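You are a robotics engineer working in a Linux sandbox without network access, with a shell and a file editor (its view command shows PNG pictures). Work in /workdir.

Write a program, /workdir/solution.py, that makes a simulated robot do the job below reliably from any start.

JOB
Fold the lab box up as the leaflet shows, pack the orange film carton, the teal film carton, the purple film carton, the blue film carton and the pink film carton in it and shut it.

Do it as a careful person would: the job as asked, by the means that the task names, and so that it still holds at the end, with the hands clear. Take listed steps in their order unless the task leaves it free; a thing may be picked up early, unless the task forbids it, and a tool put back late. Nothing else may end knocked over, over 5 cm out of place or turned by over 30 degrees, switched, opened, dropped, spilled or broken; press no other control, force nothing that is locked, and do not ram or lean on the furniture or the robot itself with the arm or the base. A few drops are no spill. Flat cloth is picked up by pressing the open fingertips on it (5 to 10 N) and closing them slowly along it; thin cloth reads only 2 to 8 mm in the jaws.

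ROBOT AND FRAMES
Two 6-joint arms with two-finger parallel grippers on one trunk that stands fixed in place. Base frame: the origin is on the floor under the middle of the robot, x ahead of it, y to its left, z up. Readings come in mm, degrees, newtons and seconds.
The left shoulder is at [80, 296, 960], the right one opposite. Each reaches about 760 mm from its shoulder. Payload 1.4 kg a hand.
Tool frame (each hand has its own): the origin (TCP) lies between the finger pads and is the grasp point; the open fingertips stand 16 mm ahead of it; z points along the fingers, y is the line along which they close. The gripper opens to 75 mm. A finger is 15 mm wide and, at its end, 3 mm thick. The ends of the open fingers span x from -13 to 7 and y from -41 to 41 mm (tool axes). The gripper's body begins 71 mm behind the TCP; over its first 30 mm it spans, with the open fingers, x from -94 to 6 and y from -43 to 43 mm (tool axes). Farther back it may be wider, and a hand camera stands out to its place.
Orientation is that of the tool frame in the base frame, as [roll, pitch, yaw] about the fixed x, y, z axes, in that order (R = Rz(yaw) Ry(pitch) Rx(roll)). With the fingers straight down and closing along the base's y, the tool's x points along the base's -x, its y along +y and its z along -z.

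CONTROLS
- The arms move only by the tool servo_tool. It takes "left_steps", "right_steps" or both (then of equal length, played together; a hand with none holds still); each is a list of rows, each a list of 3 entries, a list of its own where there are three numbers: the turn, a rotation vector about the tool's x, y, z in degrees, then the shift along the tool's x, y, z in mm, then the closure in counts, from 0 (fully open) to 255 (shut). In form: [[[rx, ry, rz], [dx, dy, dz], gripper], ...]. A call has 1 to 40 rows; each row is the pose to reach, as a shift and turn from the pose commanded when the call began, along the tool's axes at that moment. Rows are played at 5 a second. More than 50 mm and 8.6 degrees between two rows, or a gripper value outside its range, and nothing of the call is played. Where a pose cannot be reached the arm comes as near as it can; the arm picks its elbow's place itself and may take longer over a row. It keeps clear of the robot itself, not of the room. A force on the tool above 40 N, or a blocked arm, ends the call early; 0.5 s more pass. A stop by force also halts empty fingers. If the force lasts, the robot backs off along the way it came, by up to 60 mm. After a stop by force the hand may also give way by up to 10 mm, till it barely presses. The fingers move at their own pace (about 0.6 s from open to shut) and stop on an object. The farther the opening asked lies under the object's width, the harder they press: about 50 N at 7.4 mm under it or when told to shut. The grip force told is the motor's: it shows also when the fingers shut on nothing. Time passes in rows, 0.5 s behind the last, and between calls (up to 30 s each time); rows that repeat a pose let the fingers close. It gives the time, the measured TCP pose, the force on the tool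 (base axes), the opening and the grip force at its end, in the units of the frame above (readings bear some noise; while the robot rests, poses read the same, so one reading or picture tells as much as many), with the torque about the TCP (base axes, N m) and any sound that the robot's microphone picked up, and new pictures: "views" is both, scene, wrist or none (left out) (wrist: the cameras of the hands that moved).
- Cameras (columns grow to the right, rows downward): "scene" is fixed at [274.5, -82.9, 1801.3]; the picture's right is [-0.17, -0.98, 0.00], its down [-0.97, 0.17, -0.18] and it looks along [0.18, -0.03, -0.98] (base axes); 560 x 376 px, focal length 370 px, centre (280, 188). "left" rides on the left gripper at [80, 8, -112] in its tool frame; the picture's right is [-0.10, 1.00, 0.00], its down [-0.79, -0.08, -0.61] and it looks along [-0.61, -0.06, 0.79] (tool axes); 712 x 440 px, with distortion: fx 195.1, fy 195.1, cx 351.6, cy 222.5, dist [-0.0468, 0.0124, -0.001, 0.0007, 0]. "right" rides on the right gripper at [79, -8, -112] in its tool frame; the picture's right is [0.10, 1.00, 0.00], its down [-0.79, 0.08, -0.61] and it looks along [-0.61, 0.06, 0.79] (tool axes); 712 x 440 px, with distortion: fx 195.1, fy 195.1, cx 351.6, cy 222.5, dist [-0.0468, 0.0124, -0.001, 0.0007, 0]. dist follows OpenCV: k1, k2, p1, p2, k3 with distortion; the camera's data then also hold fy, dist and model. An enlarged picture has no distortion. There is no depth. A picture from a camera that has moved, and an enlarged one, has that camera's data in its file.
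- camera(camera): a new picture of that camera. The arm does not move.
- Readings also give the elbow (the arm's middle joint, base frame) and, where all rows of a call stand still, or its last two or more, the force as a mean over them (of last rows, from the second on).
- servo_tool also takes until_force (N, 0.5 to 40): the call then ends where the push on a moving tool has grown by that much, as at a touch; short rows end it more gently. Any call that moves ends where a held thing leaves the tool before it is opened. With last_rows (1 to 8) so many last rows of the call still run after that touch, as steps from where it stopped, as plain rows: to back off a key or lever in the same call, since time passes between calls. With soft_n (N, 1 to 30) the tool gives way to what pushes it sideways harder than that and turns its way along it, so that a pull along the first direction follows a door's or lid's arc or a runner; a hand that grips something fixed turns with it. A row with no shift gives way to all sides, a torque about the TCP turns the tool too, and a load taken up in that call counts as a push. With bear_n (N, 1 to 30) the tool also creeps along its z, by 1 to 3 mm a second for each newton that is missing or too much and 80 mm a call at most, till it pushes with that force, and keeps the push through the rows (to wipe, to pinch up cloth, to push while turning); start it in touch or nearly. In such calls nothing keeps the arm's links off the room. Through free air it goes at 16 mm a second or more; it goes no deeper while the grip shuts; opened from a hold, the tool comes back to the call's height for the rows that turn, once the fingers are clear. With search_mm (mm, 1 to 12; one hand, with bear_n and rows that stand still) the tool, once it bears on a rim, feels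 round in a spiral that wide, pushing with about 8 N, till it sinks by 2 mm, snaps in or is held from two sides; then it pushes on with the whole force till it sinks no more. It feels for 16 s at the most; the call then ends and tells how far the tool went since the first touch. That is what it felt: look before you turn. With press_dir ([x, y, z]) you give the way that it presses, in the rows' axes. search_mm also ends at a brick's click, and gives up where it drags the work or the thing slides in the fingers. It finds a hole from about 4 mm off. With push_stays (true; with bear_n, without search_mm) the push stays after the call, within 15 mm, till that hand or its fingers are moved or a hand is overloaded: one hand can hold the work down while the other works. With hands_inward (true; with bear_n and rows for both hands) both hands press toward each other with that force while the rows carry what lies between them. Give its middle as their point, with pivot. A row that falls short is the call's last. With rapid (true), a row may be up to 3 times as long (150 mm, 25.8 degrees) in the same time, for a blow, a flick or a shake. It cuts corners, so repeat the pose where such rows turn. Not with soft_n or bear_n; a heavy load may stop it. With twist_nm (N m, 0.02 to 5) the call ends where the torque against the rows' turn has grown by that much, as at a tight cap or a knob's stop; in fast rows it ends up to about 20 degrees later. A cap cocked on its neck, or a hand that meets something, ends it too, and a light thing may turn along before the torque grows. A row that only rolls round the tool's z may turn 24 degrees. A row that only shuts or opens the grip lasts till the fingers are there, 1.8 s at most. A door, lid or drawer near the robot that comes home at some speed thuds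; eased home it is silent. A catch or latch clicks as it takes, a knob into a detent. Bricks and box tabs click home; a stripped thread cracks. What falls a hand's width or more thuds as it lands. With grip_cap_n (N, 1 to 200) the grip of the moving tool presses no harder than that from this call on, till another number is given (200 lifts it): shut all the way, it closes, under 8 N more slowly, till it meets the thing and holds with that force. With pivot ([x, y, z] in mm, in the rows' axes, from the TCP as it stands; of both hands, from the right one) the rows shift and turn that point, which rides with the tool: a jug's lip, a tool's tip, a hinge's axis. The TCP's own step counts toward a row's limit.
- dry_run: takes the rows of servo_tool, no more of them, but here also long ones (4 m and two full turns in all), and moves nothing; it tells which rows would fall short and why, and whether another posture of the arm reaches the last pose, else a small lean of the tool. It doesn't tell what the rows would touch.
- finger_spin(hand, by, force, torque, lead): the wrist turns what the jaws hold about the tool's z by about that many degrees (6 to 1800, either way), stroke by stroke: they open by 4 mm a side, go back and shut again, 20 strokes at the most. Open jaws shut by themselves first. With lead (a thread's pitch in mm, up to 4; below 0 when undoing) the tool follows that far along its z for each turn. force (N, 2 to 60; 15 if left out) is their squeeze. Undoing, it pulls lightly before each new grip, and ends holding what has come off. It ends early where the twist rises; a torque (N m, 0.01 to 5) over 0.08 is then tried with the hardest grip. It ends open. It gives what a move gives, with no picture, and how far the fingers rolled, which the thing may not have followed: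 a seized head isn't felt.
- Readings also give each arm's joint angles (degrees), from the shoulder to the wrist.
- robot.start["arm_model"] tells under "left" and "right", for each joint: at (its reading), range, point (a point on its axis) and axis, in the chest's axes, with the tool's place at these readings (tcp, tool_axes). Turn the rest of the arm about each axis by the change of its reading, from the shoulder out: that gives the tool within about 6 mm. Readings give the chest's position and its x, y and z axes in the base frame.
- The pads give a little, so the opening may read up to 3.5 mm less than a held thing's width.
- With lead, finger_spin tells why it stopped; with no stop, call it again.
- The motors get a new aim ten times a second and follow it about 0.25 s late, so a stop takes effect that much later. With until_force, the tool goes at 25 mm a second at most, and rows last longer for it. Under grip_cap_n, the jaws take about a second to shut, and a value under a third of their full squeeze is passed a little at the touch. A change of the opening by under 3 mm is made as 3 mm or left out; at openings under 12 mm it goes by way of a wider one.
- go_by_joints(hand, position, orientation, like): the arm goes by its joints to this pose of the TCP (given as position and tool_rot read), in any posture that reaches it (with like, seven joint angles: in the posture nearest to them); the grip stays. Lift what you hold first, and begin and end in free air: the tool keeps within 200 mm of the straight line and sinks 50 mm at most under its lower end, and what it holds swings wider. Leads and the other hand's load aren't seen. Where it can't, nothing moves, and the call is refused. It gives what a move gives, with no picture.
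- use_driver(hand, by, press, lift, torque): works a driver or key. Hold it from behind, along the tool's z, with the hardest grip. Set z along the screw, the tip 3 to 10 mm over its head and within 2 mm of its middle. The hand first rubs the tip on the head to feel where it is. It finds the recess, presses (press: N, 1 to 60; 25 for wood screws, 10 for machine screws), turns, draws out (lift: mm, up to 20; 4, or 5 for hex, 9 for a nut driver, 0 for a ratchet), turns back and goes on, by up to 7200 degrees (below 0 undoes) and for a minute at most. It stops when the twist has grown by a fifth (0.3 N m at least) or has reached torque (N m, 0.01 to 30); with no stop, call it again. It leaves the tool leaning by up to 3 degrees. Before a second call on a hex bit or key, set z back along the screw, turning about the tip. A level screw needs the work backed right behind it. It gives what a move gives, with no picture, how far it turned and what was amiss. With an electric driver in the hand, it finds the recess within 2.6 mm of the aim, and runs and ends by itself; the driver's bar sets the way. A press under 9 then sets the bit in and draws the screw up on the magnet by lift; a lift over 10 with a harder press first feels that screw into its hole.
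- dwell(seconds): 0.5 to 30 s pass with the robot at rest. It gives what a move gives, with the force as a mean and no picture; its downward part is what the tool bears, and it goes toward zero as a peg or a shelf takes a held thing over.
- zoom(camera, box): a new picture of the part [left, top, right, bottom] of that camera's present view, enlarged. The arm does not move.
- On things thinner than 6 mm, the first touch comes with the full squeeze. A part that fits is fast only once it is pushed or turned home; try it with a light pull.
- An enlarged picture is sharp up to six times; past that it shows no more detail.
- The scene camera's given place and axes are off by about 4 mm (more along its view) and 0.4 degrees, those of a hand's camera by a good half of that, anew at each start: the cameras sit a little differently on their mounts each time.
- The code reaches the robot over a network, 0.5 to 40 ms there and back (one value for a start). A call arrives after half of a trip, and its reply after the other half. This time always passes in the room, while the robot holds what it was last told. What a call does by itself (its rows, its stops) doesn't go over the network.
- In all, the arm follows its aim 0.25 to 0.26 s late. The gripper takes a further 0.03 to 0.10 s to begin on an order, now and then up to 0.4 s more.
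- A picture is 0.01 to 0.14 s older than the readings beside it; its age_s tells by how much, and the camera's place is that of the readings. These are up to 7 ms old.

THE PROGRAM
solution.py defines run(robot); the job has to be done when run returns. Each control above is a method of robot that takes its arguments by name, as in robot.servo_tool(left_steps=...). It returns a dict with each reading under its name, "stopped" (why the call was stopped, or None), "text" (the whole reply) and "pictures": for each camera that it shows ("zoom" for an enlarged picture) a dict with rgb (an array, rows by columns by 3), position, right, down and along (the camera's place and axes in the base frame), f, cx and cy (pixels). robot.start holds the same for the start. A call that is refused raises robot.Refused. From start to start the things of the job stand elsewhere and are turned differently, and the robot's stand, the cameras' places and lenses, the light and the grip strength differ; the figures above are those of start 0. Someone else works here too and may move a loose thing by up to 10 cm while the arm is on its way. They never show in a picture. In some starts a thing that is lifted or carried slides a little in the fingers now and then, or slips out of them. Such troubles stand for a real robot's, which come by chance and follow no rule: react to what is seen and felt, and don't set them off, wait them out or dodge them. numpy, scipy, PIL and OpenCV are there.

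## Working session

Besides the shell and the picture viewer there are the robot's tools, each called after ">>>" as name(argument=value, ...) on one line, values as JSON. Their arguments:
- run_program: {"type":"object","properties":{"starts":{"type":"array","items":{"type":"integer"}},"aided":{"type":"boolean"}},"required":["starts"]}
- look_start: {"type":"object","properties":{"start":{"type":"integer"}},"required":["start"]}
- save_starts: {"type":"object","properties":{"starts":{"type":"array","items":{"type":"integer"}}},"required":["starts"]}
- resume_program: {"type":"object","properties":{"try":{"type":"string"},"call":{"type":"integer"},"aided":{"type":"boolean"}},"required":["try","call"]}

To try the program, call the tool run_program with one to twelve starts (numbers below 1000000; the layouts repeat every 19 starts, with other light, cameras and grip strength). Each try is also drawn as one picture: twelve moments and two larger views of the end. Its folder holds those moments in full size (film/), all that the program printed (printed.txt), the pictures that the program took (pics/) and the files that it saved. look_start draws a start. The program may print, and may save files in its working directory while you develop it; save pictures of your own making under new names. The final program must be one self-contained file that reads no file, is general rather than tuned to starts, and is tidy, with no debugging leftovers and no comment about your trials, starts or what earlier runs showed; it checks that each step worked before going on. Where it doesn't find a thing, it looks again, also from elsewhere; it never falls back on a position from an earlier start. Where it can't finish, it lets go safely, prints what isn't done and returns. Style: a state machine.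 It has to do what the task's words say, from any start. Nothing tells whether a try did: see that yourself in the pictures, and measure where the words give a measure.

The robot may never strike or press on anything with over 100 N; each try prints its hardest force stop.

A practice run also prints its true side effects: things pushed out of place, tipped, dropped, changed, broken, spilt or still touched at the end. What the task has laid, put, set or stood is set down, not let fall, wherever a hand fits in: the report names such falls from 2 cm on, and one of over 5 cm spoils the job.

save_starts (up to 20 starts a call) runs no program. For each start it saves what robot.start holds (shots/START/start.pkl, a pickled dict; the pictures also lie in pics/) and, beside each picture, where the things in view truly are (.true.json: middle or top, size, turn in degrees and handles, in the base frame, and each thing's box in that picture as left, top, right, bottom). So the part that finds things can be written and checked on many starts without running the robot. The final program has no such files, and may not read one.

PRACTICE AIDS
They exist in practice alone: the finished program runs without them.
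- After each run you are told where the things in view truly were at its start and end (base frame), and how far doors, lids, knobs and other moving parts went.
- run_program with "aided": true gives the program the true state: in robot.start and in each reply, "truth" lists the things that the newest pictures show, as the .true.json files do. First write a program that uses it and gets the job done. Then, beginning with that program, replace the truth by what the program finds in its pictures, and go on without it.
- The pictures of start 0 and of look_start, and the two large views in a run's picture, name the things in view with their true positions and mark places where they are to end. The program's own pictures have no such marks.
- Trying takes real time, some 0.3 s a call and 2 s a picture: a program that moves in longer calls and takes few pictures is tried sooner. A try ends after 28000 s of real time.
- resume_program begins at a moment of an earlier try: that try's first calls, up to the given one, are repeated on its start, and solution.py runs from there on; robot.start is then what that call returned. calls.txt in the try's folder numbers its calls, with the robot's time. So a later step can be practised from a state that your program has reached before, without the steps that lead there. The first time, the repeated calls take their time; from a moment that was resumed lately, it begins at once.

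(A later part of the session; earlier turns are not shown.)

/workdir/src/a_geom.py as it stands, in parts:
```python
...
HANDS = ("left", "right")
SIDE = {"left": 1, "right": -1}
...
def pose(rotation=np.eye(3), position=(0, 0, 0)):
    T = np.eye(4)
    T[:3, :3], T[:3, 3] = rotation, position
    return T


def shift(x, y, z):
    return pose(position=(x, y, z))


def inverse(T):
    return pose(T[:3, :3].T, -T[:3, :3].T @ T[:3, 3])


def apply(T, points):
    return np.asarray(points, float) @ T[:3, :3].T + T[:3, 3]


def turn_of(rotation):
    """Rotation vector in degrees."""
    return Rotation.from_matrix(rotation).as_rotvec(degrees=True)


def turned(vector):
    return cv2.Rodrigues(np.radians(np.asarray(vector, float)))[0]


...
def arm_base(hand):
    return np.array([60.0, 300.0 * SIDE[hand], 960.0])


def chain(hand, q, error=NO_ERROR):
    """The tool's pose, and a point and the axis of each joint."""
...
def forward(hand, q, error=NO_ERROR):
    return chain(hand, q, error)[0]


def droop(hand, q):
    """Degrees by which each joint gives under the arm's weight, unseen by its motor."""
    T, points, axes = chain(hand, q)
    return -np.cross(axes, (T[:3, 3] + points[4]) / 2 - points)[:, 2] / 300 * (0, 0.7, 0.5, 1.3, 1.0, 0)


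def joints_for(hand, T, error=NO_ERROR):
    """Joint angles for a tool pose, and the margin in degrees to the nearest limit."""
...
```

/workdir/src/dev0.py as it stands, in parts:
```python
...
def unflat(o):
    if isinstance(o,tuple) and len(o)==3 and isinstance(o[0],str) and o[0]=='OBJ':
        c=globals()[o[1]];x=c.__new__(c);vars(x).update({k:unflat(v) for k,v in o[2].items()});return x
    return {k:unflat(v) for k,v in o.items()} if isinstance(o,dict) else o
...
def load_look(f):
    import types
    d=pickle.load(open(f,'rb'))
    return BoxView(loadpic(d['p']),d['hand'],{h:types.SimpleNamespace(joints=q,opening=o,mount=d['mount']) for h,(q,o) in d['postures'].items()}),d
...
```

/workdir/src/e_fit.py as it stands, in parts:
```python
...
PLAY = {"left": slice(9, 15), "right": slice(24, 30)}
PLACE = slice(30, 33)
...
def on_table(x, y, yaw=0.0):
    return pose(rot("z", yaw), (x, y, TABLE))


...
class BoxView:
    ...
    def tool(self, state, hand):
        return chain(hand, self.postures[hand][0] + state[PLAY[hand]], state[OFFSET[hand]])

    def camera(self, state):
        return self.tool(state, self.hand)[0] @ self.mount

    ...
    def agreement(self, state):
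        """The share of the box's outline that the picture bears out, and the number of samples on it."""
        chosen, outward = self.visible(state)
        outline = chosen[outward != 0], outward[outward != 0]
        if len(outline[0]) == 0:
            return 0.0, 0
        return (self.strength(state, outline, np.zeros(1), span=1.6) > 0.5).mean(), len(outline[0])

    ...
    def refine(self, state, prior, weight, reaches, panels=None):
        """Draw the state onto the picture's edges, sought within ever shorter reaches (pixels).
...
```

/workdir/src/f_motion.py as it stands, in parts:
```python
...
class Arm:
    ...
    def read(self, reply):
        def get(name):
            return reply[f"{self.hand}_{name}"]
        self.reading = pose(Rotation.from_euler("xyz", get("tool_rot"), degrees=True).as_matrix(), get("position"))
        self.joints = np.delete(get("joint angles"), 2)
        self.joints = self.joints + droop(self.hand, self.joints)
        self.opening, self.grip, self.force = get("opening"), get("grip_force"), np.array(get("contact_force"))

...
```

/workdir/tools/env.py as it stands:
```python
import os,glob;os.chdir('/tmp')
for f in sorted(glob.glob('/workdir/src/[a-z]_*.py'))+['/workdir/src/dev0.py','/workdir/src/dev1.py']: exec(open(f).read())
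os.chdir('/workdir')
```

```bash
cd /workdir && rm -f view/st_* view/state_*; cat > tools/shots.py <<'E'
exec(open('/workdir/tools/env.py').read())
out=[]
for f in sorted(glob.glob('runs/%s*/shot_*.pkl'%sys.argv[1]),key=lambda f:int(f.split('_')[-1][:-4])):
    v,d=load_look(f);h=d['hand'];st=d['state'].copy();st[PLAY[h]]=0
    sp=np.full(len(st),1e-3);sp[PLAY[h]]=6;W=np.diag(sp**-2.)
    s2=sp.copy();s2[PLAY[h]]=.5
    s=v.refine(st,st,np.diag(s2**-2.),(30,18,9,4.5))[0];s=v.refine(s,st,W,(4.5,2.5,2.5,1.5,1.5))[0];g,n=v.agreement(s)
    T0,P,X=v.tool(st,h);T=v.tool(s,h)[0];r=d['read'];F=np.array(r[h+'_contact_force']);M=np.array(r[h+'_wrist_torque'])
    tau=np.cross(X,T0[:3,3]-P)@F/1000+X@M
    out.append(dict(h=h,q=np.delete(r[h+'_joint angles'],2),T=T,cam=v.camera(s),mount=v.mount,tag=d['tag'],tau=tau,g=g,n=n,heading=d['heading']))
    print(h[0],*d['tag'],'%.2f'%g,n,v.postures[h][0].round().astype(int) if len(d['tag'])<3 else '','dq',s[PLAY[h]],'dT',(T-T0)[:3,3].round().astype(int),'tau',tau)
pickle.dump(out,open('view/shots_%s.pkl'%sys.argv[1],'wb'))
E
python3 tools/shots.py 106 | sed 's/  */ /g'
```

```text
r 0 travel 0.89 183 [25 69 32 75 91 24] dq [ 0.8 -0.2 0.9 1.4 -0.9 0.4] dT [-12 5 0] tau [-0.1 -0. -0.1 -0.1 0.1 -0.1]
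r 0 0 1 0.94 176 dq [ 0.9 -0.5 1.3 1.1 -1. 0.4] dT [-12 6 0] tau [ 0.1 0.9 1.4 1.4 0. -0.2]
r 0 0 -1 0.84 179 dq [ 1.2 -0.2 0.9 1.4 -0.9 0.6] dT [-13 7 0] tau [ 0.3 1. 1.5 1.4 -0. -0. ]
r 0 3 1 0.87 178 dq [ 0.7 -0.1 0.8 1.3 -1. 0.3] dT [-12 5 -1] tau [-0.2 -1.1 -2. -2.1 0. 0.1]
r 0 3 -1 0.95 169 dq [ 1.1 -0.2 0.9 1.4 -0.9 0.5] dT [-14 7 -1] tau [-0. 0.4 0.1 -0.1 0.1 0. ]
r 0 4 1 0.96 184 dq [ 0.8 -0. 0.7 1.5 -1.1 0.4] dT [-12 5 -1] tau [ 0. 0.3 0. -0.2 -0.1 -0. ]
r 0 4 -1 0.87 172 dq [ 1.1 -0. 0.7 1.3 -1. 0.5] dT [-13 7 -1] tau [-0.1 0.6 0.5 0.3 0.1 0. ]
r 0 5 1 0.97 188 dq [ 0.9 -0.3 1.1 1.3 -0.8 0.4] dT [-13 5 -1] tau [-0.4 0.4 0.2 -0.1 0.2 -0. ]
r 0 5 -1 0.90 179 dq [ 0.8 0. 0.6 1.5 -1.1 0.5] dT [-12 5 -1] tau [-0.5 0.1 -0.5 -0.8 0.1 0.1]
r 1 travel 0.93 103 [28 48 72 44 98 26] dq [-0.1 -2.3 3.3 -2.3 0.3 -0.1] dT [-2 -3 4] tau [-0. -1. -1. -0.5 -0. 0. ]
r 1 0 1 0.95 105 dq [-0.2 -2. 2.9 -2. 0.2 -0. ] dT [-2 -3 3] tau [ 0.1 0.9 1.4 0.9 -0. -0. ]
r 1 0 -1 0.93 102 dq [ 0.2 -2.1 3. -2.1 0.2 0. ] dT [-3 0 4] tau [ 0.1 1.1 1.3 0.7 -0.1 -0. ]
r 2 travel 0.93 139 [37 42 78 57 91 36] dq [-0.6 -0. 0.2 -0.1 -0.1 -0.5] dT [ 2 -3 -1] tau [-0.2 -0.7 -1.8 -1.4 0.1 0.1]
r 2 0 1 0.93 139 dq [-0.6 -0.1 0.2 0. -0.1 -0.4] dT [ 2 -4 0] tau [-0.1 1. 1.5 0.8 0.1 -0.1]
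r 2 0 -1 0.93 139 dq [-0.3 0. -0. 0.1 -0.3 -0.4] dT [ 1 -1 0] tau [ 0. 0.9 1.1 0.5 0. -0.1]
r 2 3 1 0.93 139 dq [-0.6 -0.1 0.3 -0.1 -0.1 -0.5] dT [ 2 -4 0] tau [-0.2 0.4 -0.2 -0.5 0.2 0. ]
r 2 3 -1 0.93 141 dq [-0.2 -0. 0.1 0.2 -0.3 -0.3] dT [ 0 -1 0] tau [ 0.1 0.4 -0.2 -0.4 -0.1 0.1]
r 2 4 1 0.93 138 dq [-0.5 -0.1 0.3 -0.1 -0.3 -0.5] dT [ 1 -3 0] tau [-0.4 0.2 -0.2 -0.4 0.2 -0.1]
r 2 4 -1 0.93 141 dq [-0.3 -0.1 0.2 -0. -0.1 -0.3] dT [ 0 -2 0] tau [-0.3 -0.5 -1.7 -1.4 0.1 0.2]
r 2 5 1 0.93 141 dq [-0.5 -0.1 0.3 -0.1 -0.1 -0.5] dT [ 2 -4 0] tau [-0.1 0.7 0.5 0.1 0.2 -0.1]
r 2 5 -1 0.93 139 dq [-0.2 -0.1 0.2 0. -0.3 -0.3] dT [ 0 -1 0] tau [ 0.3 0.1 -0.6 -0.6 -0.2 0.2]
r 3 travel 1.00 130 [ 45 25 107 28 108 41] dq [-0.1 -0.1 -0.2 0.4 0.1 0. ] dT [ 1 -1 1] tau [ 0.2 -0.5 -1.4 -0.9 -0.1 0.1]
r 3 0 1 0.99 130 dq [-0.2 -0. -0.3 0.4 0. -0. ] dT [ 1 -1 1] tau [-0.1 0.4 0.1 -0.1 -0.1 0. ]
r 3 0 -1 0.99 130 dq [ 0.3 -0.1 -0.3 0.6 0.3 0.2] dT [-1 1 2] tau [-0.2 0.4 0.7 0.4 0.1 -0. ]
r 4 travel 0.85 153 [ 35 31 96 50 91 104] dq [-0.5 1.6 -2.2 1.8 -0.4 0.1] dT [ 3 0 -1] tau [ 0.6 0.2 1.4 1.1 -0.1 -0.3]
r 5 travel 0.76 157 [55 38 84 54 91 -7] dq [-1.5 -0. -0.4 0.5 -1.1 -1.1] dT [ 6 -4 2] tau [ 0.1 0.8 2.1 1.5 -0.1 0.1]
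r 6 travel 0.00 0 [ 28 41 83 20 106 22] dq [0. 0. 0. 0. 0. 0.] dT [0 0 0] tau [-0.7 0.5 1.8 1.3 0.3 -0.2]
l 0 travel 0.73 209 [24 70 30 78 87 22] dq [ 0.8 -0.9 1.5 0.9 0.2 0.3] dT [-10 -2 2] tau [ 0.1 -0.3 -0.3 -0.1 0. -0. ]
l 0 0 1 0.74 208 dq [ 0.7 -1.1 1.9 0.4 -0.1 0.4] dT [-9 -3 2] tau [-0.1 0.1 0.1 0.2 0. 0. ]
l 0 0 -1 0.73 208 dq [ 1.1 -1. 1.8 0.5 0.1 0.3] dT [-10 -5 2] tau [ 0.4 0.8 1.2 1.2 -0. -0.1]
l 0 3 1 0.74 208 dq [ 0.7 -0.9 1.6 0.5 0. 0.4] dT [-9 -3 2] tau [-0.3 -0.4 -1.3 -1.6 0.1 0.1]
l 0 3 -1 0.72 208 dq [ 1. -0.9 1.6 0.7 0.2 0.3] dT [-10 -4 2] tau [ 0.2 -0.5 -1. -1.2 -0.1 0.1]
l 0 4 1 0.75 209 dq [ 0.8 -1.1 2.3 0.3 -0.1 0.4] dT [-10 -3 1] tau [-0.3 -0.6 -1.1 -1.2 0. 0.1]
l 0 4 -1 0.73 207 dq [ 0.9 -1.1 2. 0.5 0.1 0.2] dT [-10 -4 1] tau [-0. -1. -1.8 -1.9 0.1 0.1]
l 0 5 1 0.71 208 dq [ 0.7 -0.8 1.5 0.8 0.2 0.2] dT [-9 -2 1] tau [-0.4 -0. -0.7 -1.1 0.2 0. ]
l 0 5 -1 0.71 208 dq [ 1. -1. 1.6 0.7 0.1 0.4] dT [-10 -5 2] tau [ 0.2 0.6 0.2 -0.1 -0. 0. ]
l 1 travel 0.89 134 [26 48 72 45 94 23] dq [-0.1 -1.5 1.9 -1.1 -0.2 -0.3] dT [-2 2 4] tau [ 0.2 -0.8 -1.1 -0.7 -0.2 0. ]
l 1 0 1 0.89 130 dq [-0.1 -1.5 2.1 -1.3 -0.1 -0.2] dT [-1 2 3] tau [-0.3 0.4 0.4 0.2 0. 0. ]
l 1 0 -1 0.90 133 dq [ 0.2 -1.4 1.8 -1. -0.1 -0.3] dT [-3 0 3] tau [-0.4 0.9 0.9 0.4 0.1 -0.1]
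l 2 travel 1.00 123 [36 42 79 58 87 33] dq [ 0. -0.2 0.3 -0.2 0.4 0.2] dT [0 1 0] tau [-0.1 -0.1 -1.2 -1.1 0.1 0.1]
l 2 0 1 1.00 119 dq [-0. -0.1 0.1 0.1 0.3 0.2] dT [0 1 0] tau [-0.3 0.2 -0.4 -0.5 0.2 -0. ]
l 2 0 -1 1.00 123 dq [ 0.3 -0.2 0.3 -0.2 0.4 0.3] dT [-1 -1 0] tau [-0. 0.7 1. 0.5 0.1 -0. ]
l 2 3 1 1.00 119 dq [-0. -0.1 0.2 -0.2 0.2 0.2] dT [0 1 0] tau [ 0. 0.5 -0.4 -0.8 -0. 0.1]
l 2 3 -1 1.00 122 dq [ 0.4 -0.2 0.3 -0. 0.4 0.3] dT [-2 -1 0] tau [ 0.2 0. -0.4 -0.4 -0. 0.1]
l 2 4 1 1.00 120 dq [-0. -0.1 0.2 -0. 0.1 0.2] dT [0 1 0] tau [ 0. 0.5 0.3 0. -0. -0. ]
l 2 4 -1 1.00 120 dq [ 0.3 -0. 0.1 0.1 0.4 0.3] dT [-1 0 0] tau [ 0.1 0.1 -1. -1. -0. 0.2]
l 2 5 1 1.00 122 dq [-0. -0.2 0.3 -0.1 0.3 0.2] dT [0 1 0] tau [-0.1 -0.5 -1.8 -1.5 0. 0.2]
l 2 5 -1 1.00 119 dq [ 0.4 -0.1 0.2 0.1 0.4 0.4] dT [-2 -1 0] tau [ 0.1 -0.1 -1.2 -1.1 -0. 0.2]
l 3 travel 1.00 136 [ 43 24 108 28 104 38] dq [ 0.1 0.1 -0. 0.1 0.3 0. ] dT [ 0 0 -1] tau [ 0.4 -0.1 -1.5 -1.2 -0.2 0.1]
l 3 0 1 1.00 135 dq [ 0.2 0.1 -0.1 0. 0.3 0.1] dT [0 0 0] tau [ 0.1 -0.1 -0.3 -0.2 -0.1 0.1]
l 3 0 -1 1.00 136 dq [ 0.5 0.2 -0.1 0.1 0.3 0.2] dT [-2 -2 0] tau [-0. 0.8 1.2 0.6 -0.1 -0.1]
l 4 travel 0.96 159 [ 33 31 96 51 87 101] dq [ 0.8 -1.8 2.2 -1.4 1.1 0.5] dT [-4 0 2] tau [ 0.6 0.5 1.6 1.1 -0.1 -0.3]
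l 5 travel 0.98 168 [ 53 37 86 55 87 -10] dq [-0.3 -0.4 0.8 -0.3 0.4 0.3] dT [1 4 0] tau [ 0.2 1. 2.1 1.4 -0.2 0.1]
l 6 travel 0.00 0 [ 26 42 83 21 102 20] dq [0. 0. 0. 0. 0. 0.] dT [0 0 0] tau [ 0.1 0.7 1.8 1.3 -0. -0.1]
```

```bash
cd /workdir; cat tools/errfit.py; python3 - <<'E'
import pickle
d=pickle.load(open('/workdir/view/caldata.pkl','rb'));print(type(d),len(d));k=list(d)[0];print(k,type(d[k]) if isinstance(d,dict) else '')
E
```

```text
import sys,pickle
sys.path.insert(0,'src')
from a_geom import *
from scipy.optimize import least_squares
np.set_printoptions(precision=2,suppress=True,linewidth=200)
D=pickle.load(open('view/D.pkl','rb'))
def grav(h,q):
    T,p,a=chain(h,q)
    ms=[(1,1.4,(p[1]+p[2])/2),(2,1.0,(p[2]+p[3])/2),(3,.45,(p[3]+p[4])/2),(4,.35,p[4]),(5,.7,apply(T,(-35,0,-95)))]
    return np.array([sum(np.cross(c-p[j],[0,0,-9.81*m])@a[j] for k,m,c in ms if k>=j)/1000 for j in range(6)])
for useg,useb in ((0,0),(1,0),(1,1)):
 for s in (1,20,5):
    d=[x for x in D if x[0]==s]
    G=[grav(x[1],x[2]) for x in d]
    TAU=[jacobian(x[1],x[2]).T@np.r_[np.array(x[6])*57.3/1000,x[7]] for x in d]
    def res(P):
        Bx=shift(350,0,740)@pose(rot('z',P[2]),[P[0],P[1],0])@shift(-350,0,-740);o=[]
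        for (_,h,q,Tt,n,e,F,M),g,tau in zip(d,G,TAU):
            Q=P[3:27] if h=='left' else P[27:]
            T=forward(h,q+Q[:6]+useg*Q[12:18]*g+useb*Q[18:24]*np.tanh(tau/[.3,.3,.3,.05,.03,.03]))@pose(turned(Q[6:9]),Q[9:12]);U=Bx@Tt
            o.append(np.r_[T[:3,3]-U[:3,3],3*turn_of(T[:3,:3]@U[:3,:3].T)])
        sg=np.r_[[2]*6,[.25]*3,[2.5]*3,[.3]*3,[1]*3,[.3]*6]
        return np.r_[np.concatenate(o)/.3,P[:3]/.3,P[3:]/np.r_[sg,sg]]
    o=least_squares(res,np.zeros(51));r=o.fun[:6*len(d)].reshape(-1,6)*.3
    print(s,useg,useb,'rms',r.std(0),'box',o.x[:3])
    if useb:
        for Q in (o.x[3:27],o.x[27:]): print('   off',Q[:6],'cam',Q[6:12],'g',Q[12:18],'bl',Q[18:])
print(np.array(TAU))
<class 'dict'> 24
('097_start0', 'left') <class 'list'>
```

```bash
cd /workdir && cat > tools/free.py <<'E'
exec(open('/workdir/tools/env.py').read())
out={}
for r in sys.argv[1:]:
  for f in sorted(glob.glob('runs/%s/look_*.pkl'%r),key=lambda f:int(f.split('_')[-1][:-4])):
    if int(f.split('_')[-1][:-4])>66: continue
    v,d=load_look(f);h=d['hand'];st=d['state'].copy()
    sp=np.full(len(st),1e-3);sp[PLAY[h]]=6;s=v.refine(st,st,np.diag(sp**-2.),(2.5,2.5,1.5,1.5))[0]
    ref=unflat(pickle.load(open('runs/%s/st_66.pkl'%r,'rb'))[0]).sight.state
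    out.setdefault(r,[]).append(dict(h=h,qd=v.postures[h][0],cam=on_table(*ref[PLACE])@inverse(on_table(*s[PLACE]))@v.camera(s),mount=v.mount,g=v.agreement(s)[0]))
pickle.dump(out,open('view/free.pkl','wb'))
E
python3 tools/free.py 105_start4 105_start0 105_start2
cat > /tmp/t.py <<'E'
exec(open('/workdir/tools/env.py').read())
np.set_printoptions(precision=1)
A=pickle.load(open('view/free.pkl','rb'))['105_start4'];B=pickle.load(open('view/shots_106.pkl','rb'))
for d in A:
    q=d['qd']
    for _ in range(3): q=d['qd']-droop(d['h'],q)
    d['q']=q
def grav(h,q):
    T,p,a=chain(h,q)
    ms=[(1,1.4,(p[1]+p[2])/2),(2,1.0,(p[2]+p[3])/2),(3,.45,(p[3]+p[4])/2),(4,.35,p[4]),(5,.7,apply(T,(-35,0,-95)))]
    return np.array([sum(np.cross(c-p[j],[0,0,-9.81*m])@a[j] for k,m,c in ms if k>=j)/1000 for j in range(6)])
G=dict(off=6,base=3,mrot=3,mpos=3,gain=6,grav=6,brot=3,wrot=3,pre=3)
for h in HANDS:
  D=[d for d in A if d['h']==h][1:]+[d for d in B if d['h']==h and d['g']>.6 and len(d['tag'])==2]
  for use in ('off base','off base mrot mpos','off base gain','off base grav','off base brot','off base wrot','off pre','off mpos','off mpos mrot','off mpos mrot grav','off brot base mrot mpos'):
    use=use.split();idx=np.cumsum([0]+[G[u] for u in use])
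    def par(x): P={k:np.zeros(n) for k,n in G.items()};P.update({u:x[idx[i]:idx[i+1]] for i,u in enumerate(use)});return P
    def res(x):
        P=par(x);o=[]
        for d in D:
            q=d['q']
            if 'pre' in use: q=joints_for(h,shift(*P['pre'])@forward(h,q))[0]
            T=forward(h,q+droop(h,q)+P['off']+P['gain']*(q-(30,40,80,50,90,30))/100+P['grav']*grav(h,q)*[1,.1,.1,1,1,1])
            T=shift(*P['base'])@shift(*arm_base(h))@pose(turned(P['brot']))@shift(*-arm_base(h))@T@pose(turned(P['mrot']),P['mpos']);T[:3,:3]=turned(P['wrot'])@T[:3,:3]
            U=d['cam']@inverse(d['mount']);o.append(np.r_[(T-U)[:3,3],4*turn_of(T[:3,:3]@U[:3,:3].T)])
        return np.r_[np.concatenate(o),x*.03]
    o=least_squares(res,np.zeros(idx[-1])+.01);P=par(o.x);print(h[0],'rms %.2f'%o.fun[:6*len(D)].std(),*['%s%s'%(u,P[u]) for u in use])
E
python3 /tmp/t.py | sed 's/  */ /g'
```

```text
l rms 1.82 off[ 0.9 -1.3 -0.2 3. 3.1 2.9] base[12.1 -2.5 -5.3]
l rms 1.70 off[ 1. -1.1 -0.6 3.3 3.5 1.5] base[12. -2.9 -3.3] mrot[ 0.5 0.1 -1.5] mpos[ 1. -0.1 2.4]
l rms 1.60 off[ 0.9 -1.2 0. 2.6 3.1 2.9] base[11.5 -2.1 -3.9] gain[-1.7 -0.4 -0.6 1.1 0. -0.3]
l rms 1.77 off[ 0.8 -2.3 -0.2 3.5 3.1 2.9] base[13.1 -3.3 -8. ] grav[ 0. 0.6 0.1 -0.5 -0.6 -0.4]
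l rms 1.72 off[ 0.4 -0.1 -0.4 3.1 2.7 3. ] base[12. -1.7 -6.2] brot[-0.2 -1.2 -0.5]
l rms 1.72 off[ 1. -0.8 -0.8 4.1 3. 2.7] base[14.9 -2.7 -4.6] wrot[-0.5 -1. 0.4]
l rms 1.68 off[ 1. -1.8 1. 2.1 3.2 3. ] pre[15.1 -3.1 -2.9]
l rms 2.48 off[ 0.3 0.2 -3.1 4. 3.1 2.4] mpos[-0.6 0.2 8.1]
l rms 2.40 off[ 0.5 0.1 -2.9 3.7 3.5 1.6] mpos[-0.1 -0.8 8.2] mrot[ 0.3 0.5 -1. ]
l rms 2.24 off[ 0.5 1.8 -4.4 3.6 3.7 1.4] mpos[ 0.1 -0.4 5.2] mrot[ 0.5 0.5 -1.1] grav[-0. -1.4 2.9 -0.7 -1.3 -6.1]
l rms 1.56 off[ 0.6 -0.3 -0.8 3.4 2.9 1.5] brot[ 0.2 -1.1 -0.6] base[12.2 -1.9 -4.4] mrot[ 0.5 0.2 -1.9] mpos[0.7 0.5 2.4]
r rms 2.64 off[ 0.4 -1.4 -1.3 6. -1. 1.8] base[ 19. -6.6 -13.4]
r rms 2.61 off[ 0.3 -1.4 -1.4 6.1 -1.2 1.2] base[ 19.4 -7.2 -12.8] mrot[ 0.2 -0.2 0.5] mpos[0.6 1. 0.9]
r rms 2.31 off[ 0.5 -1.3 -1.3 5.9 -1.1 1.9] base[ 18.5 -7.4 -12.9] gain[-2.6 0.4 -0.1 2. 0.2 0.4]
r rms 2.50 off[ 0.3 -3.2 -0.3 7.2 -1.1 1.7] base[ 21. -5. -19.4] grav[-0. 1. -2.4 -0.7 -1.1 6. ]
r rms 2.63 off[ 0.2 -0.6 -1.5 6. -1.1 1.8] base[ 18.8 -6.8 -13.8] brot[ 0.4 -0.7 0.2]
r rms 2.58 off[ 0.6 -0.9 -1.9 7.1 -0.6 1.5] base[ 21.1 -5.3 -12.2] wrot[ 1.1 -0.6 -0.5]
r rms 2.51 off[ 0.5 -1.9 0.1 5. -0.8 1.9] pre[ 22.6 -6. -10.4]
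r rms 3.59 off[-1.9 0.6 -2.9 5.3 -1.3 -0.3] mpos[-1.1 2.3 7.8]
r rms 3.58 off[-1.9 0.4 -2.7 5. -1.1 0.5] mpos[-0.8 1.7 7.9] mrot[ 0. 0.3 -0.8]
r rms 3.42 off[-1.9 2.4 -4.7 5. -1.2 0.2] mpos[-0.3 1.1 4.3] mrot[ 0.1 0.3 -0.6] grav[-0. -1.6 4.2 -2.2 -0.3 -8.2]
r rms 2.60 off[ 0.1 -0.5 -1.5 6.1 -1.2 1.3] brot[ 0.5 -0.7 0.2] base[ 19.1 -7.2 -13.5] mrot[ 0.2 -0.2 0.4] mpos[0.5 1. 0.4]
```

```bash
cd /workdir && cat > /tmp/t.py <<'E'
exec(open('/workdir/tools/env.py').read())
np.set_printoptions(precision=1)
A=pickle.load(open('view/free.pkl','rb'))['105_start4'];B=pickle.load(open('view/shots_106.pkl','rb'))
for d in A:
    q=d['qd']
    for _ in range(3): q=d['qd']-droop(d['h'],q)
    d['q']=q
for h in HANDS:
  D=[d for d in A if d['h']==h]+[d for d in B if d['h']==h and d['g']>.6 and len(d['tag'])==2]
  for d in D:
    R=forward(h,d['q']);U=d['cam']@inverse(d['mount'])
    print(h[0],d['q'].round().astype(int),R[:3,3].round().astype(int),'dp',(U-R)[:3,3].round().astype(int),'w',turn_of(U[:3,:3]@R[:3,:3].T),'t',turn_of(R[:3,:3].T@U[:3,:3]),'dq',joints_for(h,U)[0]-d['q'])
E
python3 /tmp/t.py | sed 's/  */ /g;s/\[ /[/g'
```

```text
l [34 18 73 81 94 34] [337 98 1022] dp [7 3 -5] w [3.7 0.5 2.7] t [-4.1 0.5 -2.1] dq [0.1 3.3 -3.2 2.7 3.1 2.5]
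l [39 38 83 57 87 -36] [381 62 851] dp [4 6 -2] w [4.4 -0. 2.4] t [-1.4 4.2 -2.4] dq [0.2 2.8 -3.7 3.6 3.5 2.5]
l [1 21 117 39 47 -1] [349 184 868] dp [1 -2 -5] w [2.7 4.1 1.5] t [-2.7 2.1 -3.8] dq [1.1 2.1 -2.4 2.2 2.7 3.3]
l [19 13 118 42 73 77] [335 110 883] dp [3 4 -8] w [3.7 1.7 2.4] t [-2.8 -2.7 -2.8] dq [0.7 1.9 -1.7 1.9 3.3 2.8]
l [45 1 125 29 108 18] [315 101 899] dp [6 9 -6] w [2.4 0.4 2.8] t [-3.1 1.6 -1.2] dq [-1. 2.2 -1.2 1.3 2. 1.1]
l [20 2 99 53 95 15] [391 187 1003] dp [1 1 -5] w [2.1 1.5 2.8] t [-3. 1.6 -1.7] dq [0.9 2.1 -1.6 1.9 2.8 2.7]
l [37 20 88 49 102 32] [404 53 951] dp [3 5 -6] w [3. 0.7 2.7] t [-3.8 0.7 -1.2] dq [0.2 2.3 -2.3 2.8 2.9 2. ]
l [24 69 30 78 87 22] [498 76 837] dp [-6 0 -4] w [4.6 2.8 1.7] t [-4.5 2.9 -1.7] dq [1.1 8.8 -16.1 11.8 3.1 2.7]
l [26 47 72 45 94 23] [492 79 832] dp [0 6 -4] w [2.8 1. 2.6] t [-3.3 1.1 -1.8] dq [0.1 2. -2.9 3.3 2.6 2.1]
l [36 41 79 58 87 33] [370 34 846] dp [6 6 -5] w [4.2 0.2 2.3] t [-4.2 0.3 -2.4] dq [-0. 2.9 -3.9 3.6 3.3 2.3]
l [43 24 107 28 104 38] [365 31 849] dp [5 8 -7] w [3.2 0.3 2.9] t [-4.1 0.3 -1.3] dq [-0.3 2.4 -2.4 2.8 2.9 1.8]
l [33 30 96 51 87 101] [374 33 854] dp [2 7 -5] w [4.3 -0.7 2. ] t [-0.9 -4.3 -1.9] dq [0.7 0.8 -0.9 1.8 4. 2.6]
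l [53 37 86 55 87 -10] [289 -9 850] dp [9 12 -3] w [4.1 -0.9 2.9] t [-2.9 3.1 -2.9] dq [-0.9 2. -2.3 2.9 3.3 1.9]
r [34 18 73 81 94 34] [336 -99 1023] dp [0 -13 -8] w [-1.5 4.1 -1.2] t [1.7 4.1 1. ] dq [-2.2 2.1 -0.6 2.8 -1.1 -0.9]
r [40 39 82 55 91 -35] [389 -58 849] dp [-2 -14 -5] w [-1.7 3.4 -1.4] t [-2.8 2.6 1.4] dq [-1.7 1.8 -1.4 3.4 -0.9 -0.3]
r [3 19 119 36 51 3] [349 -180 862] dp [3 -1 0] w [0.7 5.3 -0.5] t [-0.7 3.7 3.8] dq [-0.7 4.3 -5.1 6.1 -1. -0.1]
r [21 12 118 40 77 80] [344 -104 886] dp [2 -11 -8] w [0.3 4.9 -1.1] t [3.6 2.4 2.5] dq [-2.9 3.8 -2.7 3.7 -2.2 -1.5]
r [47 2 123 30 113 21] [320 -94 907] dp [4 -16 -12] w [-1.9 3.6 -0.8] t [0.6 4.1 -0.3] dq [-3.2 2.1 -0.4 1.5 -2.2 -1.8]
r [22 0 100 52 100 18] [392 -185 1011] dp [-5 -5 -12] w [-0.2 4. -0.8] t [0.6 4. 0.6] dq [-1. 2. -0.5 2.4 -1.2 0.4]
r [39 21 87 48 106 34] [411 -47 958] dp [-2 -12 -10] w [-1.7 3.7 -0.8] t [1.8 3.7 0. ] dq [-1.6 1.7 -1.1 3.2 -1.2 -0.3]
r [25 68 32 75 91 24] [503 -74 835] dp [-13 -2 -7] w [-1.3 6.9 -0.9] t [1.2 6.9 1. ] dq [-0.2 10.3 -17.8 14.3 -1.7 0.7]
r [28 47 71 44 98 26] [498 -75 838] dp [-3 -12 -7] w [-0.6 3.3 -1.1] t [0.9 3.3 0.9] dq [-1.4 1.7 -1.9 3.4 -1. 0. ]
r [37 41 78 57 91 36] [378 -28 847] dp [3 -16 -5] w [-1.9 4.2 -1.4] t [1.9 4.2 1.4] dq [-2.2 3.2 -3.6 5. -0.9 -0.8]
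r [45 24 106 27 108 41] [370 -25 855] dp [2 -16 -10] w [-2.1 3.9 -1. ] t [2.3 3.9 0. ] dq [-2.4 2. -1.5 3.4 -1.6 -0.9]
r [35 30 95 50 91 104] [380 -29 855] dp [4 -13 -9] w [-2.2 5.4 -1.9] t [5.8 -0.3 1.9] dq [-2.3 4.6 -5.4 6.5 -1.2 -0.4]
r [55 37 84 54 91 -7] [295 18 851] dp [9 -22 -3] w [-2.4 4.2 -1.6] t [-2.4 4.2 1.7] dq [-3.6 1.9 -2. 4.5 -1.9 -1.9]
```

```bash
cd /workdir && cat > /tmp/t.py <<'E'
exec(open('/workdir/tools/env.py').read())
np.set_printoptions(precision=1)
A=pickle.load(open('view/free.pkl','rb'))['105_start4'];B=pickle.load(open('view/shots_106.pkl','rb'))
for d in A:
    q=d['qd']
    for _ in range(3): q=d['qd']-droop(d['h'],q)
    d['q']=q
def jac(h,q):
    T,p,a=chain(h,q);return np.r_[np.cross(a,T[:3,3]-p).T/1000,a.T]
def corr(h,q,c,kind,k):
    J=jac(h,q);c=np.array(c)/1000
    if kind=='none': return None
    if kind in('inv','clip','norm','each'):
        d=np.degrees(np.linalg.solve(J,np.r_[c,0,0,0]))
        return d if kind=='inv' else np.clip(d,-abs(k),abs(k)) if kind=='each' else d*min(1,abs(k)/(abs(d).max() if kind=='clip' else np.linalg.norm(d)))
    if kind=='dls': return np.degrees(J.T@np.linalg.solve(J@J.T+(k/100)**2*np.eye(6),np.r_[c,0,0,0]))
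    if kind=='pos6': J=J[:3];return np.degrees(J.T@np.linalg.solve(J@J.T+(k/100)**2*np.eye(3),c))
    if kind=='pos3': J=J[:3,:3];return np.r_[np.degrees(J.T@np.linalg.solve(J@J.T+(k/100)**2*np.eye(3),c)),0,0,0]
for h in HANDS:
  D=[d for d in A if d['h']==h][1:]+[d for d in B if d['h']==h and d['g']>.6 and len(d['tag'])==2]
  for kind in 'none inv clip norm each dls pos6 pos3'.split():
    def res(x):
        o=[]
        for d in D:
            q=d['q'];c=corr(h,q,x[6:9],kind,x[15])
            T=forward(h,q+droop(h,q),x[:9]) if c is None else forward(h,q+droop(h,q)+x[:6]+c)
            T=T@pose(turned(x[9:12]),x[12:15])
            U=d['cam']@inverse(d['mount']);o.append(np.r_[(T-U)[:3,3],3*turn_of(T[:3,:3]@U[:3,:3].T)])
        return np.r_[np.concatenate(o),x*.03,x[9:12]*2,x[12:15]*.5]
    o=least_squares(res,np.r_[[.1]*6,15,1,1,[.01]*6,5]);x=o.x;print(h[0],kind,'rms %.2f'%o.fun[:6*len(D)].std(),x[:6],x[6:9],x[9:15],x[15].round(1))
E
python3 /tmp/t.py | sed 's/  */ /g;s/\[ /[/g'
```

```text
l none rms 1.52 [1.1 -1.1 -0.6 3.3 3.5 3.1] [12.6 -2.6 -3.7] [0.4 0. -0.1 0.8 1.2 1.8] 0.0
l inv rms 1.39 [1.1 -1.7 0.9 2.1 3.5 3.1] [15.1 -3.7 -2.6] [0.3 0.1 -0. 0.1 0.8 -0.3] 0.0
l clip rms 1.32 [1.2 -1.5 1.3 1.5 3.4 3.1] [15.4 -2.8 -0.7] [0.3 0.2 -0. -0.1 0.7 -0.4] 6.0
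l norm rms 1.32 [1.2 -1.5 1.3 1.5 3.4 3.2] [15.4 -2.8 -0.7] [0.3 0.2 -0. -0.1 0.7 -0.4] 7.4
l each rms 1.84 [1.1 -1.2 -0.9 2.9 3.5 3.2] [7.7 0.4 -6.5] [0.2 0.5 -0. -1.4 0.5 2.4] 1.6
l dls rms 1.38 [1.1 -1.8 1.1 2. 3.5 3.1] [16.7 -4.8 -3.2] [0.3 0.2 -0. -0.2 0.8 -1.1] 4.2
l pos6 rms 1.69 [1.3 1.8 -0.3 4.1 3.3 2.6] [54.5 -16.9 28.5] [0.3 0.3 -0.1 -1.1 1.3 2.5] 59.4
l pos3 rms 1.67 [1.7 -0.4 -0.8 3.3 3.6 2.7] [20.3 -2.3 -3.1] [0.5 0.3 -0. -0.3 1. 2.5] 17.7
r none rms 2.38 [0.4 -1.3 -1.5 6.2 -1.1 1.8] [19.7 -6.9 -12.8] [0. -0.2 -0. 0.6 0.6 0.5] 0.0
r inv rms 2.16 [0.5 -2. 0.5 4.9 -1. 1.9] [24.6 -5. -10.6] [0.1 -0.2 -0. -0. 0.9 -2.2] 0.0
r clip rms 1.95 [-0. -1.3 1.3 3.2 -1.1 1.4] [21.3 -4.4 -2.6] [0.2 -0.1 -0.1 -0.3 1.2 -1.3] 6.2
r norm rms 1.95 [-0. -1.3 1.2 3.2 -1.1 1.4] [21.3 -4.5 -2.7] [0.2 -0.1 -0.1 -0.2 1.1 -1.3] 7.9
r each rms 2.68 [-0.1 -1.4 -0.2 4. -0.9 1.5] [14.1 -5.8 -8.1] [0.3 0.3 -0.1 -2. 1.6 1.1] 2.8
r dls rms 2.08 [0.8 -2.7 0.5 5.5 -1.1 2.1] [31.5 -5.6 -18.5] [0.3 -0.1 -0.1 -0.8 1.1 -4.2] 8.7
r pos6 rms 2.88 [-0.7 0.2 -1.7 6.6 -1.2 -0.1] [18.2 1.2 -4. ] [-0.4 0.1 -0.1 -0.8 1.3 1.3] 11.6
r pos3 rms 2.71 [0.6 -0.5 -0.7 4.8 -0.8 -0. ] [27.2 -5.1 -8. ] [-0.4 0.1 -0.1 -0.5 1.2 1.8] 17.1
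```

```bash
cd /workdir && python3 - <<'E' | sed 's/  */ /g;s/\[ /[/g'
s=open('/tmp/t.py').read();exec(s[:s.index('def corr')])
def corr(h,q,c,w,kind,k):
    J=jac(h,q);t=np.r_[np.array(c)/1000,np.radians(w)]
    if 'rigid' in kind: t[:3]+=np.cross(t[3:],forward(h,q)[:3,3]-(350,300*SIDE[h],950))/1000
    d=np.degrees(np.linalg.solve(J,t))
    if 'dls' in kind: return np.degrees(J.T@np.linalg.solve(J@J.T+(k/100)**2*np.eye(6),t))
    if 'fade' in kind: return d*np.clip(np.linalg.svd(J)[1][-1]*100/abs(k),0,1)**2
    return d*min(1,abs(k)/abs(d).max())
for h in HANDS:
  D=[d for d in A if d['h']==h][1:]+[d for d in B if d['h']==h and d['g']>.6 and len(d['tag'])==2]
  for kind in 'clip0 clip cliprigid dls fade'.split():
    def res(x):
        o=[]
        for d in D:
            q=d['q'];c=corr(h,q,x[6:9],x[16:19]*('0' not in kind),kind,x[15])
            T=forward(h,q+droop(h,q)+x[:6]+c)@pose(turned(x[9:12]),x[12:15])
            U=d['cam']@inverse(d['mount']);o.append(np.r_[(T-U)[:3,3],3*turn_of(T[:3,:3]@U[:3,:3].T)])
        return np.r_[np.concatenate(o),x*.03,x[9:12]*2,x[12:15]*.5]
    o=least_squares(res,np.r_[[.1]*6,15,1,1,[.01]*6,5,.1,.1,.1]);x=o.x;print(h[0],kind,'rms %.2f'%o.fun[:6*len(D)].std(),x[:6],x[6:9],x[16:],x[9:15],x[15].round(1))
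    if kind=='clip': print(*[(r/(1,1,1,3,3,3)).round(1) for r in o.fun[:6*len(D)].reshape(-1,6)])
E
```

```text
l clip0 rms 1.32 [1.2 -1.5 1.3 1.5 3.4 3.1] [15.4 -2.8 -0.7] [0. 0. 0.] [0.3 0.2 -0. -0.1 0.7 -0.4] 6.0
l clip rms 1.18 [1.3 -1.2 0.7 2.5 2.9 2.9] [17.5 -2.3 -1.3] [0. -1.1 0.6] [0.3 0.3 -0.1 -0.5 1. -1. ] 9.2
[0.3 0. 1. 0.1 0.2 -0.1] [0.9 -0.5 -0.4 0.1 -0.1 -0. ] [-0.6 0.7 0.2 -0.2 -0.1 0. ] [-0.8 0.4 0.9 0.3 -0.4 0. ] [1.7 1.8 -2.2 0.1 0.1 0.2] [0.9 0.9 -0.8 -0.1 -0.1 0.1] [-0.9 2.4 0. -0.8 -1. 0.3] [0.5 -3.2 -2.5 0.4 0.3 0.2] [-1.5 -0.1 1.8 -0.1 -0. -0.1] [-1.3 0.8 1.1 -0.2 -0.3 -0.1] [1.8 -0. -1.1 -0.3 0.7 0.3] [-1.9 -1.9 2. 0.4 0.1 -0.6]
l cliprigid rms 1.02 [1.4 -1.2 1.1 1.8 2.7 3.1] [14.4 -1.3 2. ] [0.5 -1. 0.5] [0.3 0.3 -0.1 -0.7 1.4 -0.6] 5.8
l dls rms 1.32 [1.2 -1.7 0.8 2.7 3. 3. ] [18.6 -4.2 -4.3] [0.2 -0.8 0.3] [0.4 0.3 -0.1 -0.6 1.2 -1.4] 5.2
l fade rms 1.18 [1.3 -1.2 0.7 2.5 2.9 2.9] [17.5 -2.3 -1.3] [0. -1.1 0.6] [0.3 0.3 -0.1 -0.5 1. -1. ] 4.1
r clip0 rms 1.95 [-0. -1.3 1.3 3.2 -1.1 1.4] [21.3 -4.4 -2.6] [0. 0. 0.] [0.2 -0.1 -0.1 -0.3 1.2 -1.3] 6.2
r clip rms 1.91 [0. -1. 1.1 3.7 -1.1 1.4] [22.4 -3.5 -2.4] [0.5 -0.7 -0.1] [0.2 -0. -0.1 -0.7 1.3 -2.3] 5.6
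[2. -0.8 0.7 -0.1 0.4 0. ] [-1. -1.1 0.8 0.3 -0.3 -0.6] [-0.8 1.4 2.1 -0.6 0.1 -0. ] [-1.7 -0.5 0.3 0. -0. -0. ] [5.1 -1.9 -1.1 0.3 0.6 -0.1] [3.9 -0.8 -2.7 0.1 0.6 -0.1] [-1.9 -3.1 3.2 -0.1 -1.8 -0.4] [0.6 1.9 -3.5 -0.3 1.4 -0. ] [-0.4 2.5 1.8 0.1 -0.1 0. ] [-0.2 -0.5 -1. 0.1 0.1 0. ] [-1.7 -2.1 1.8 0.7 -0.9 0.5] [-5.3 3. -0.5 -0.5 -1.1 0.3]
r cliprigid rms 1.70 [0.3 -0.4 0.9 3.8 -1.6 1.3] [20.5 -5.8 -1.4] [0.4 -1.5 -0.5] [0.2 -0. -0. -1.2 1. -2.6] 5.9
r dls rms 2.04 [1.5 -2.8 -0. 6.6 -0.7 1.3] [36.2 -8.2 -21.8] [0.8 -0.2 -1.5] [0.2 -0.1 -0.1 -1.1 1.6 -3.7] 10.6
r fade rms 1.90 [0.2 -0.9 0.8 4.3 -0.9 1.4] [23.5 -3.8 -3.2] [0.8 -0.8 -0.2] [0.2 -0.1 -0.1 -0.6 1.2 -2.6] 4.9
```

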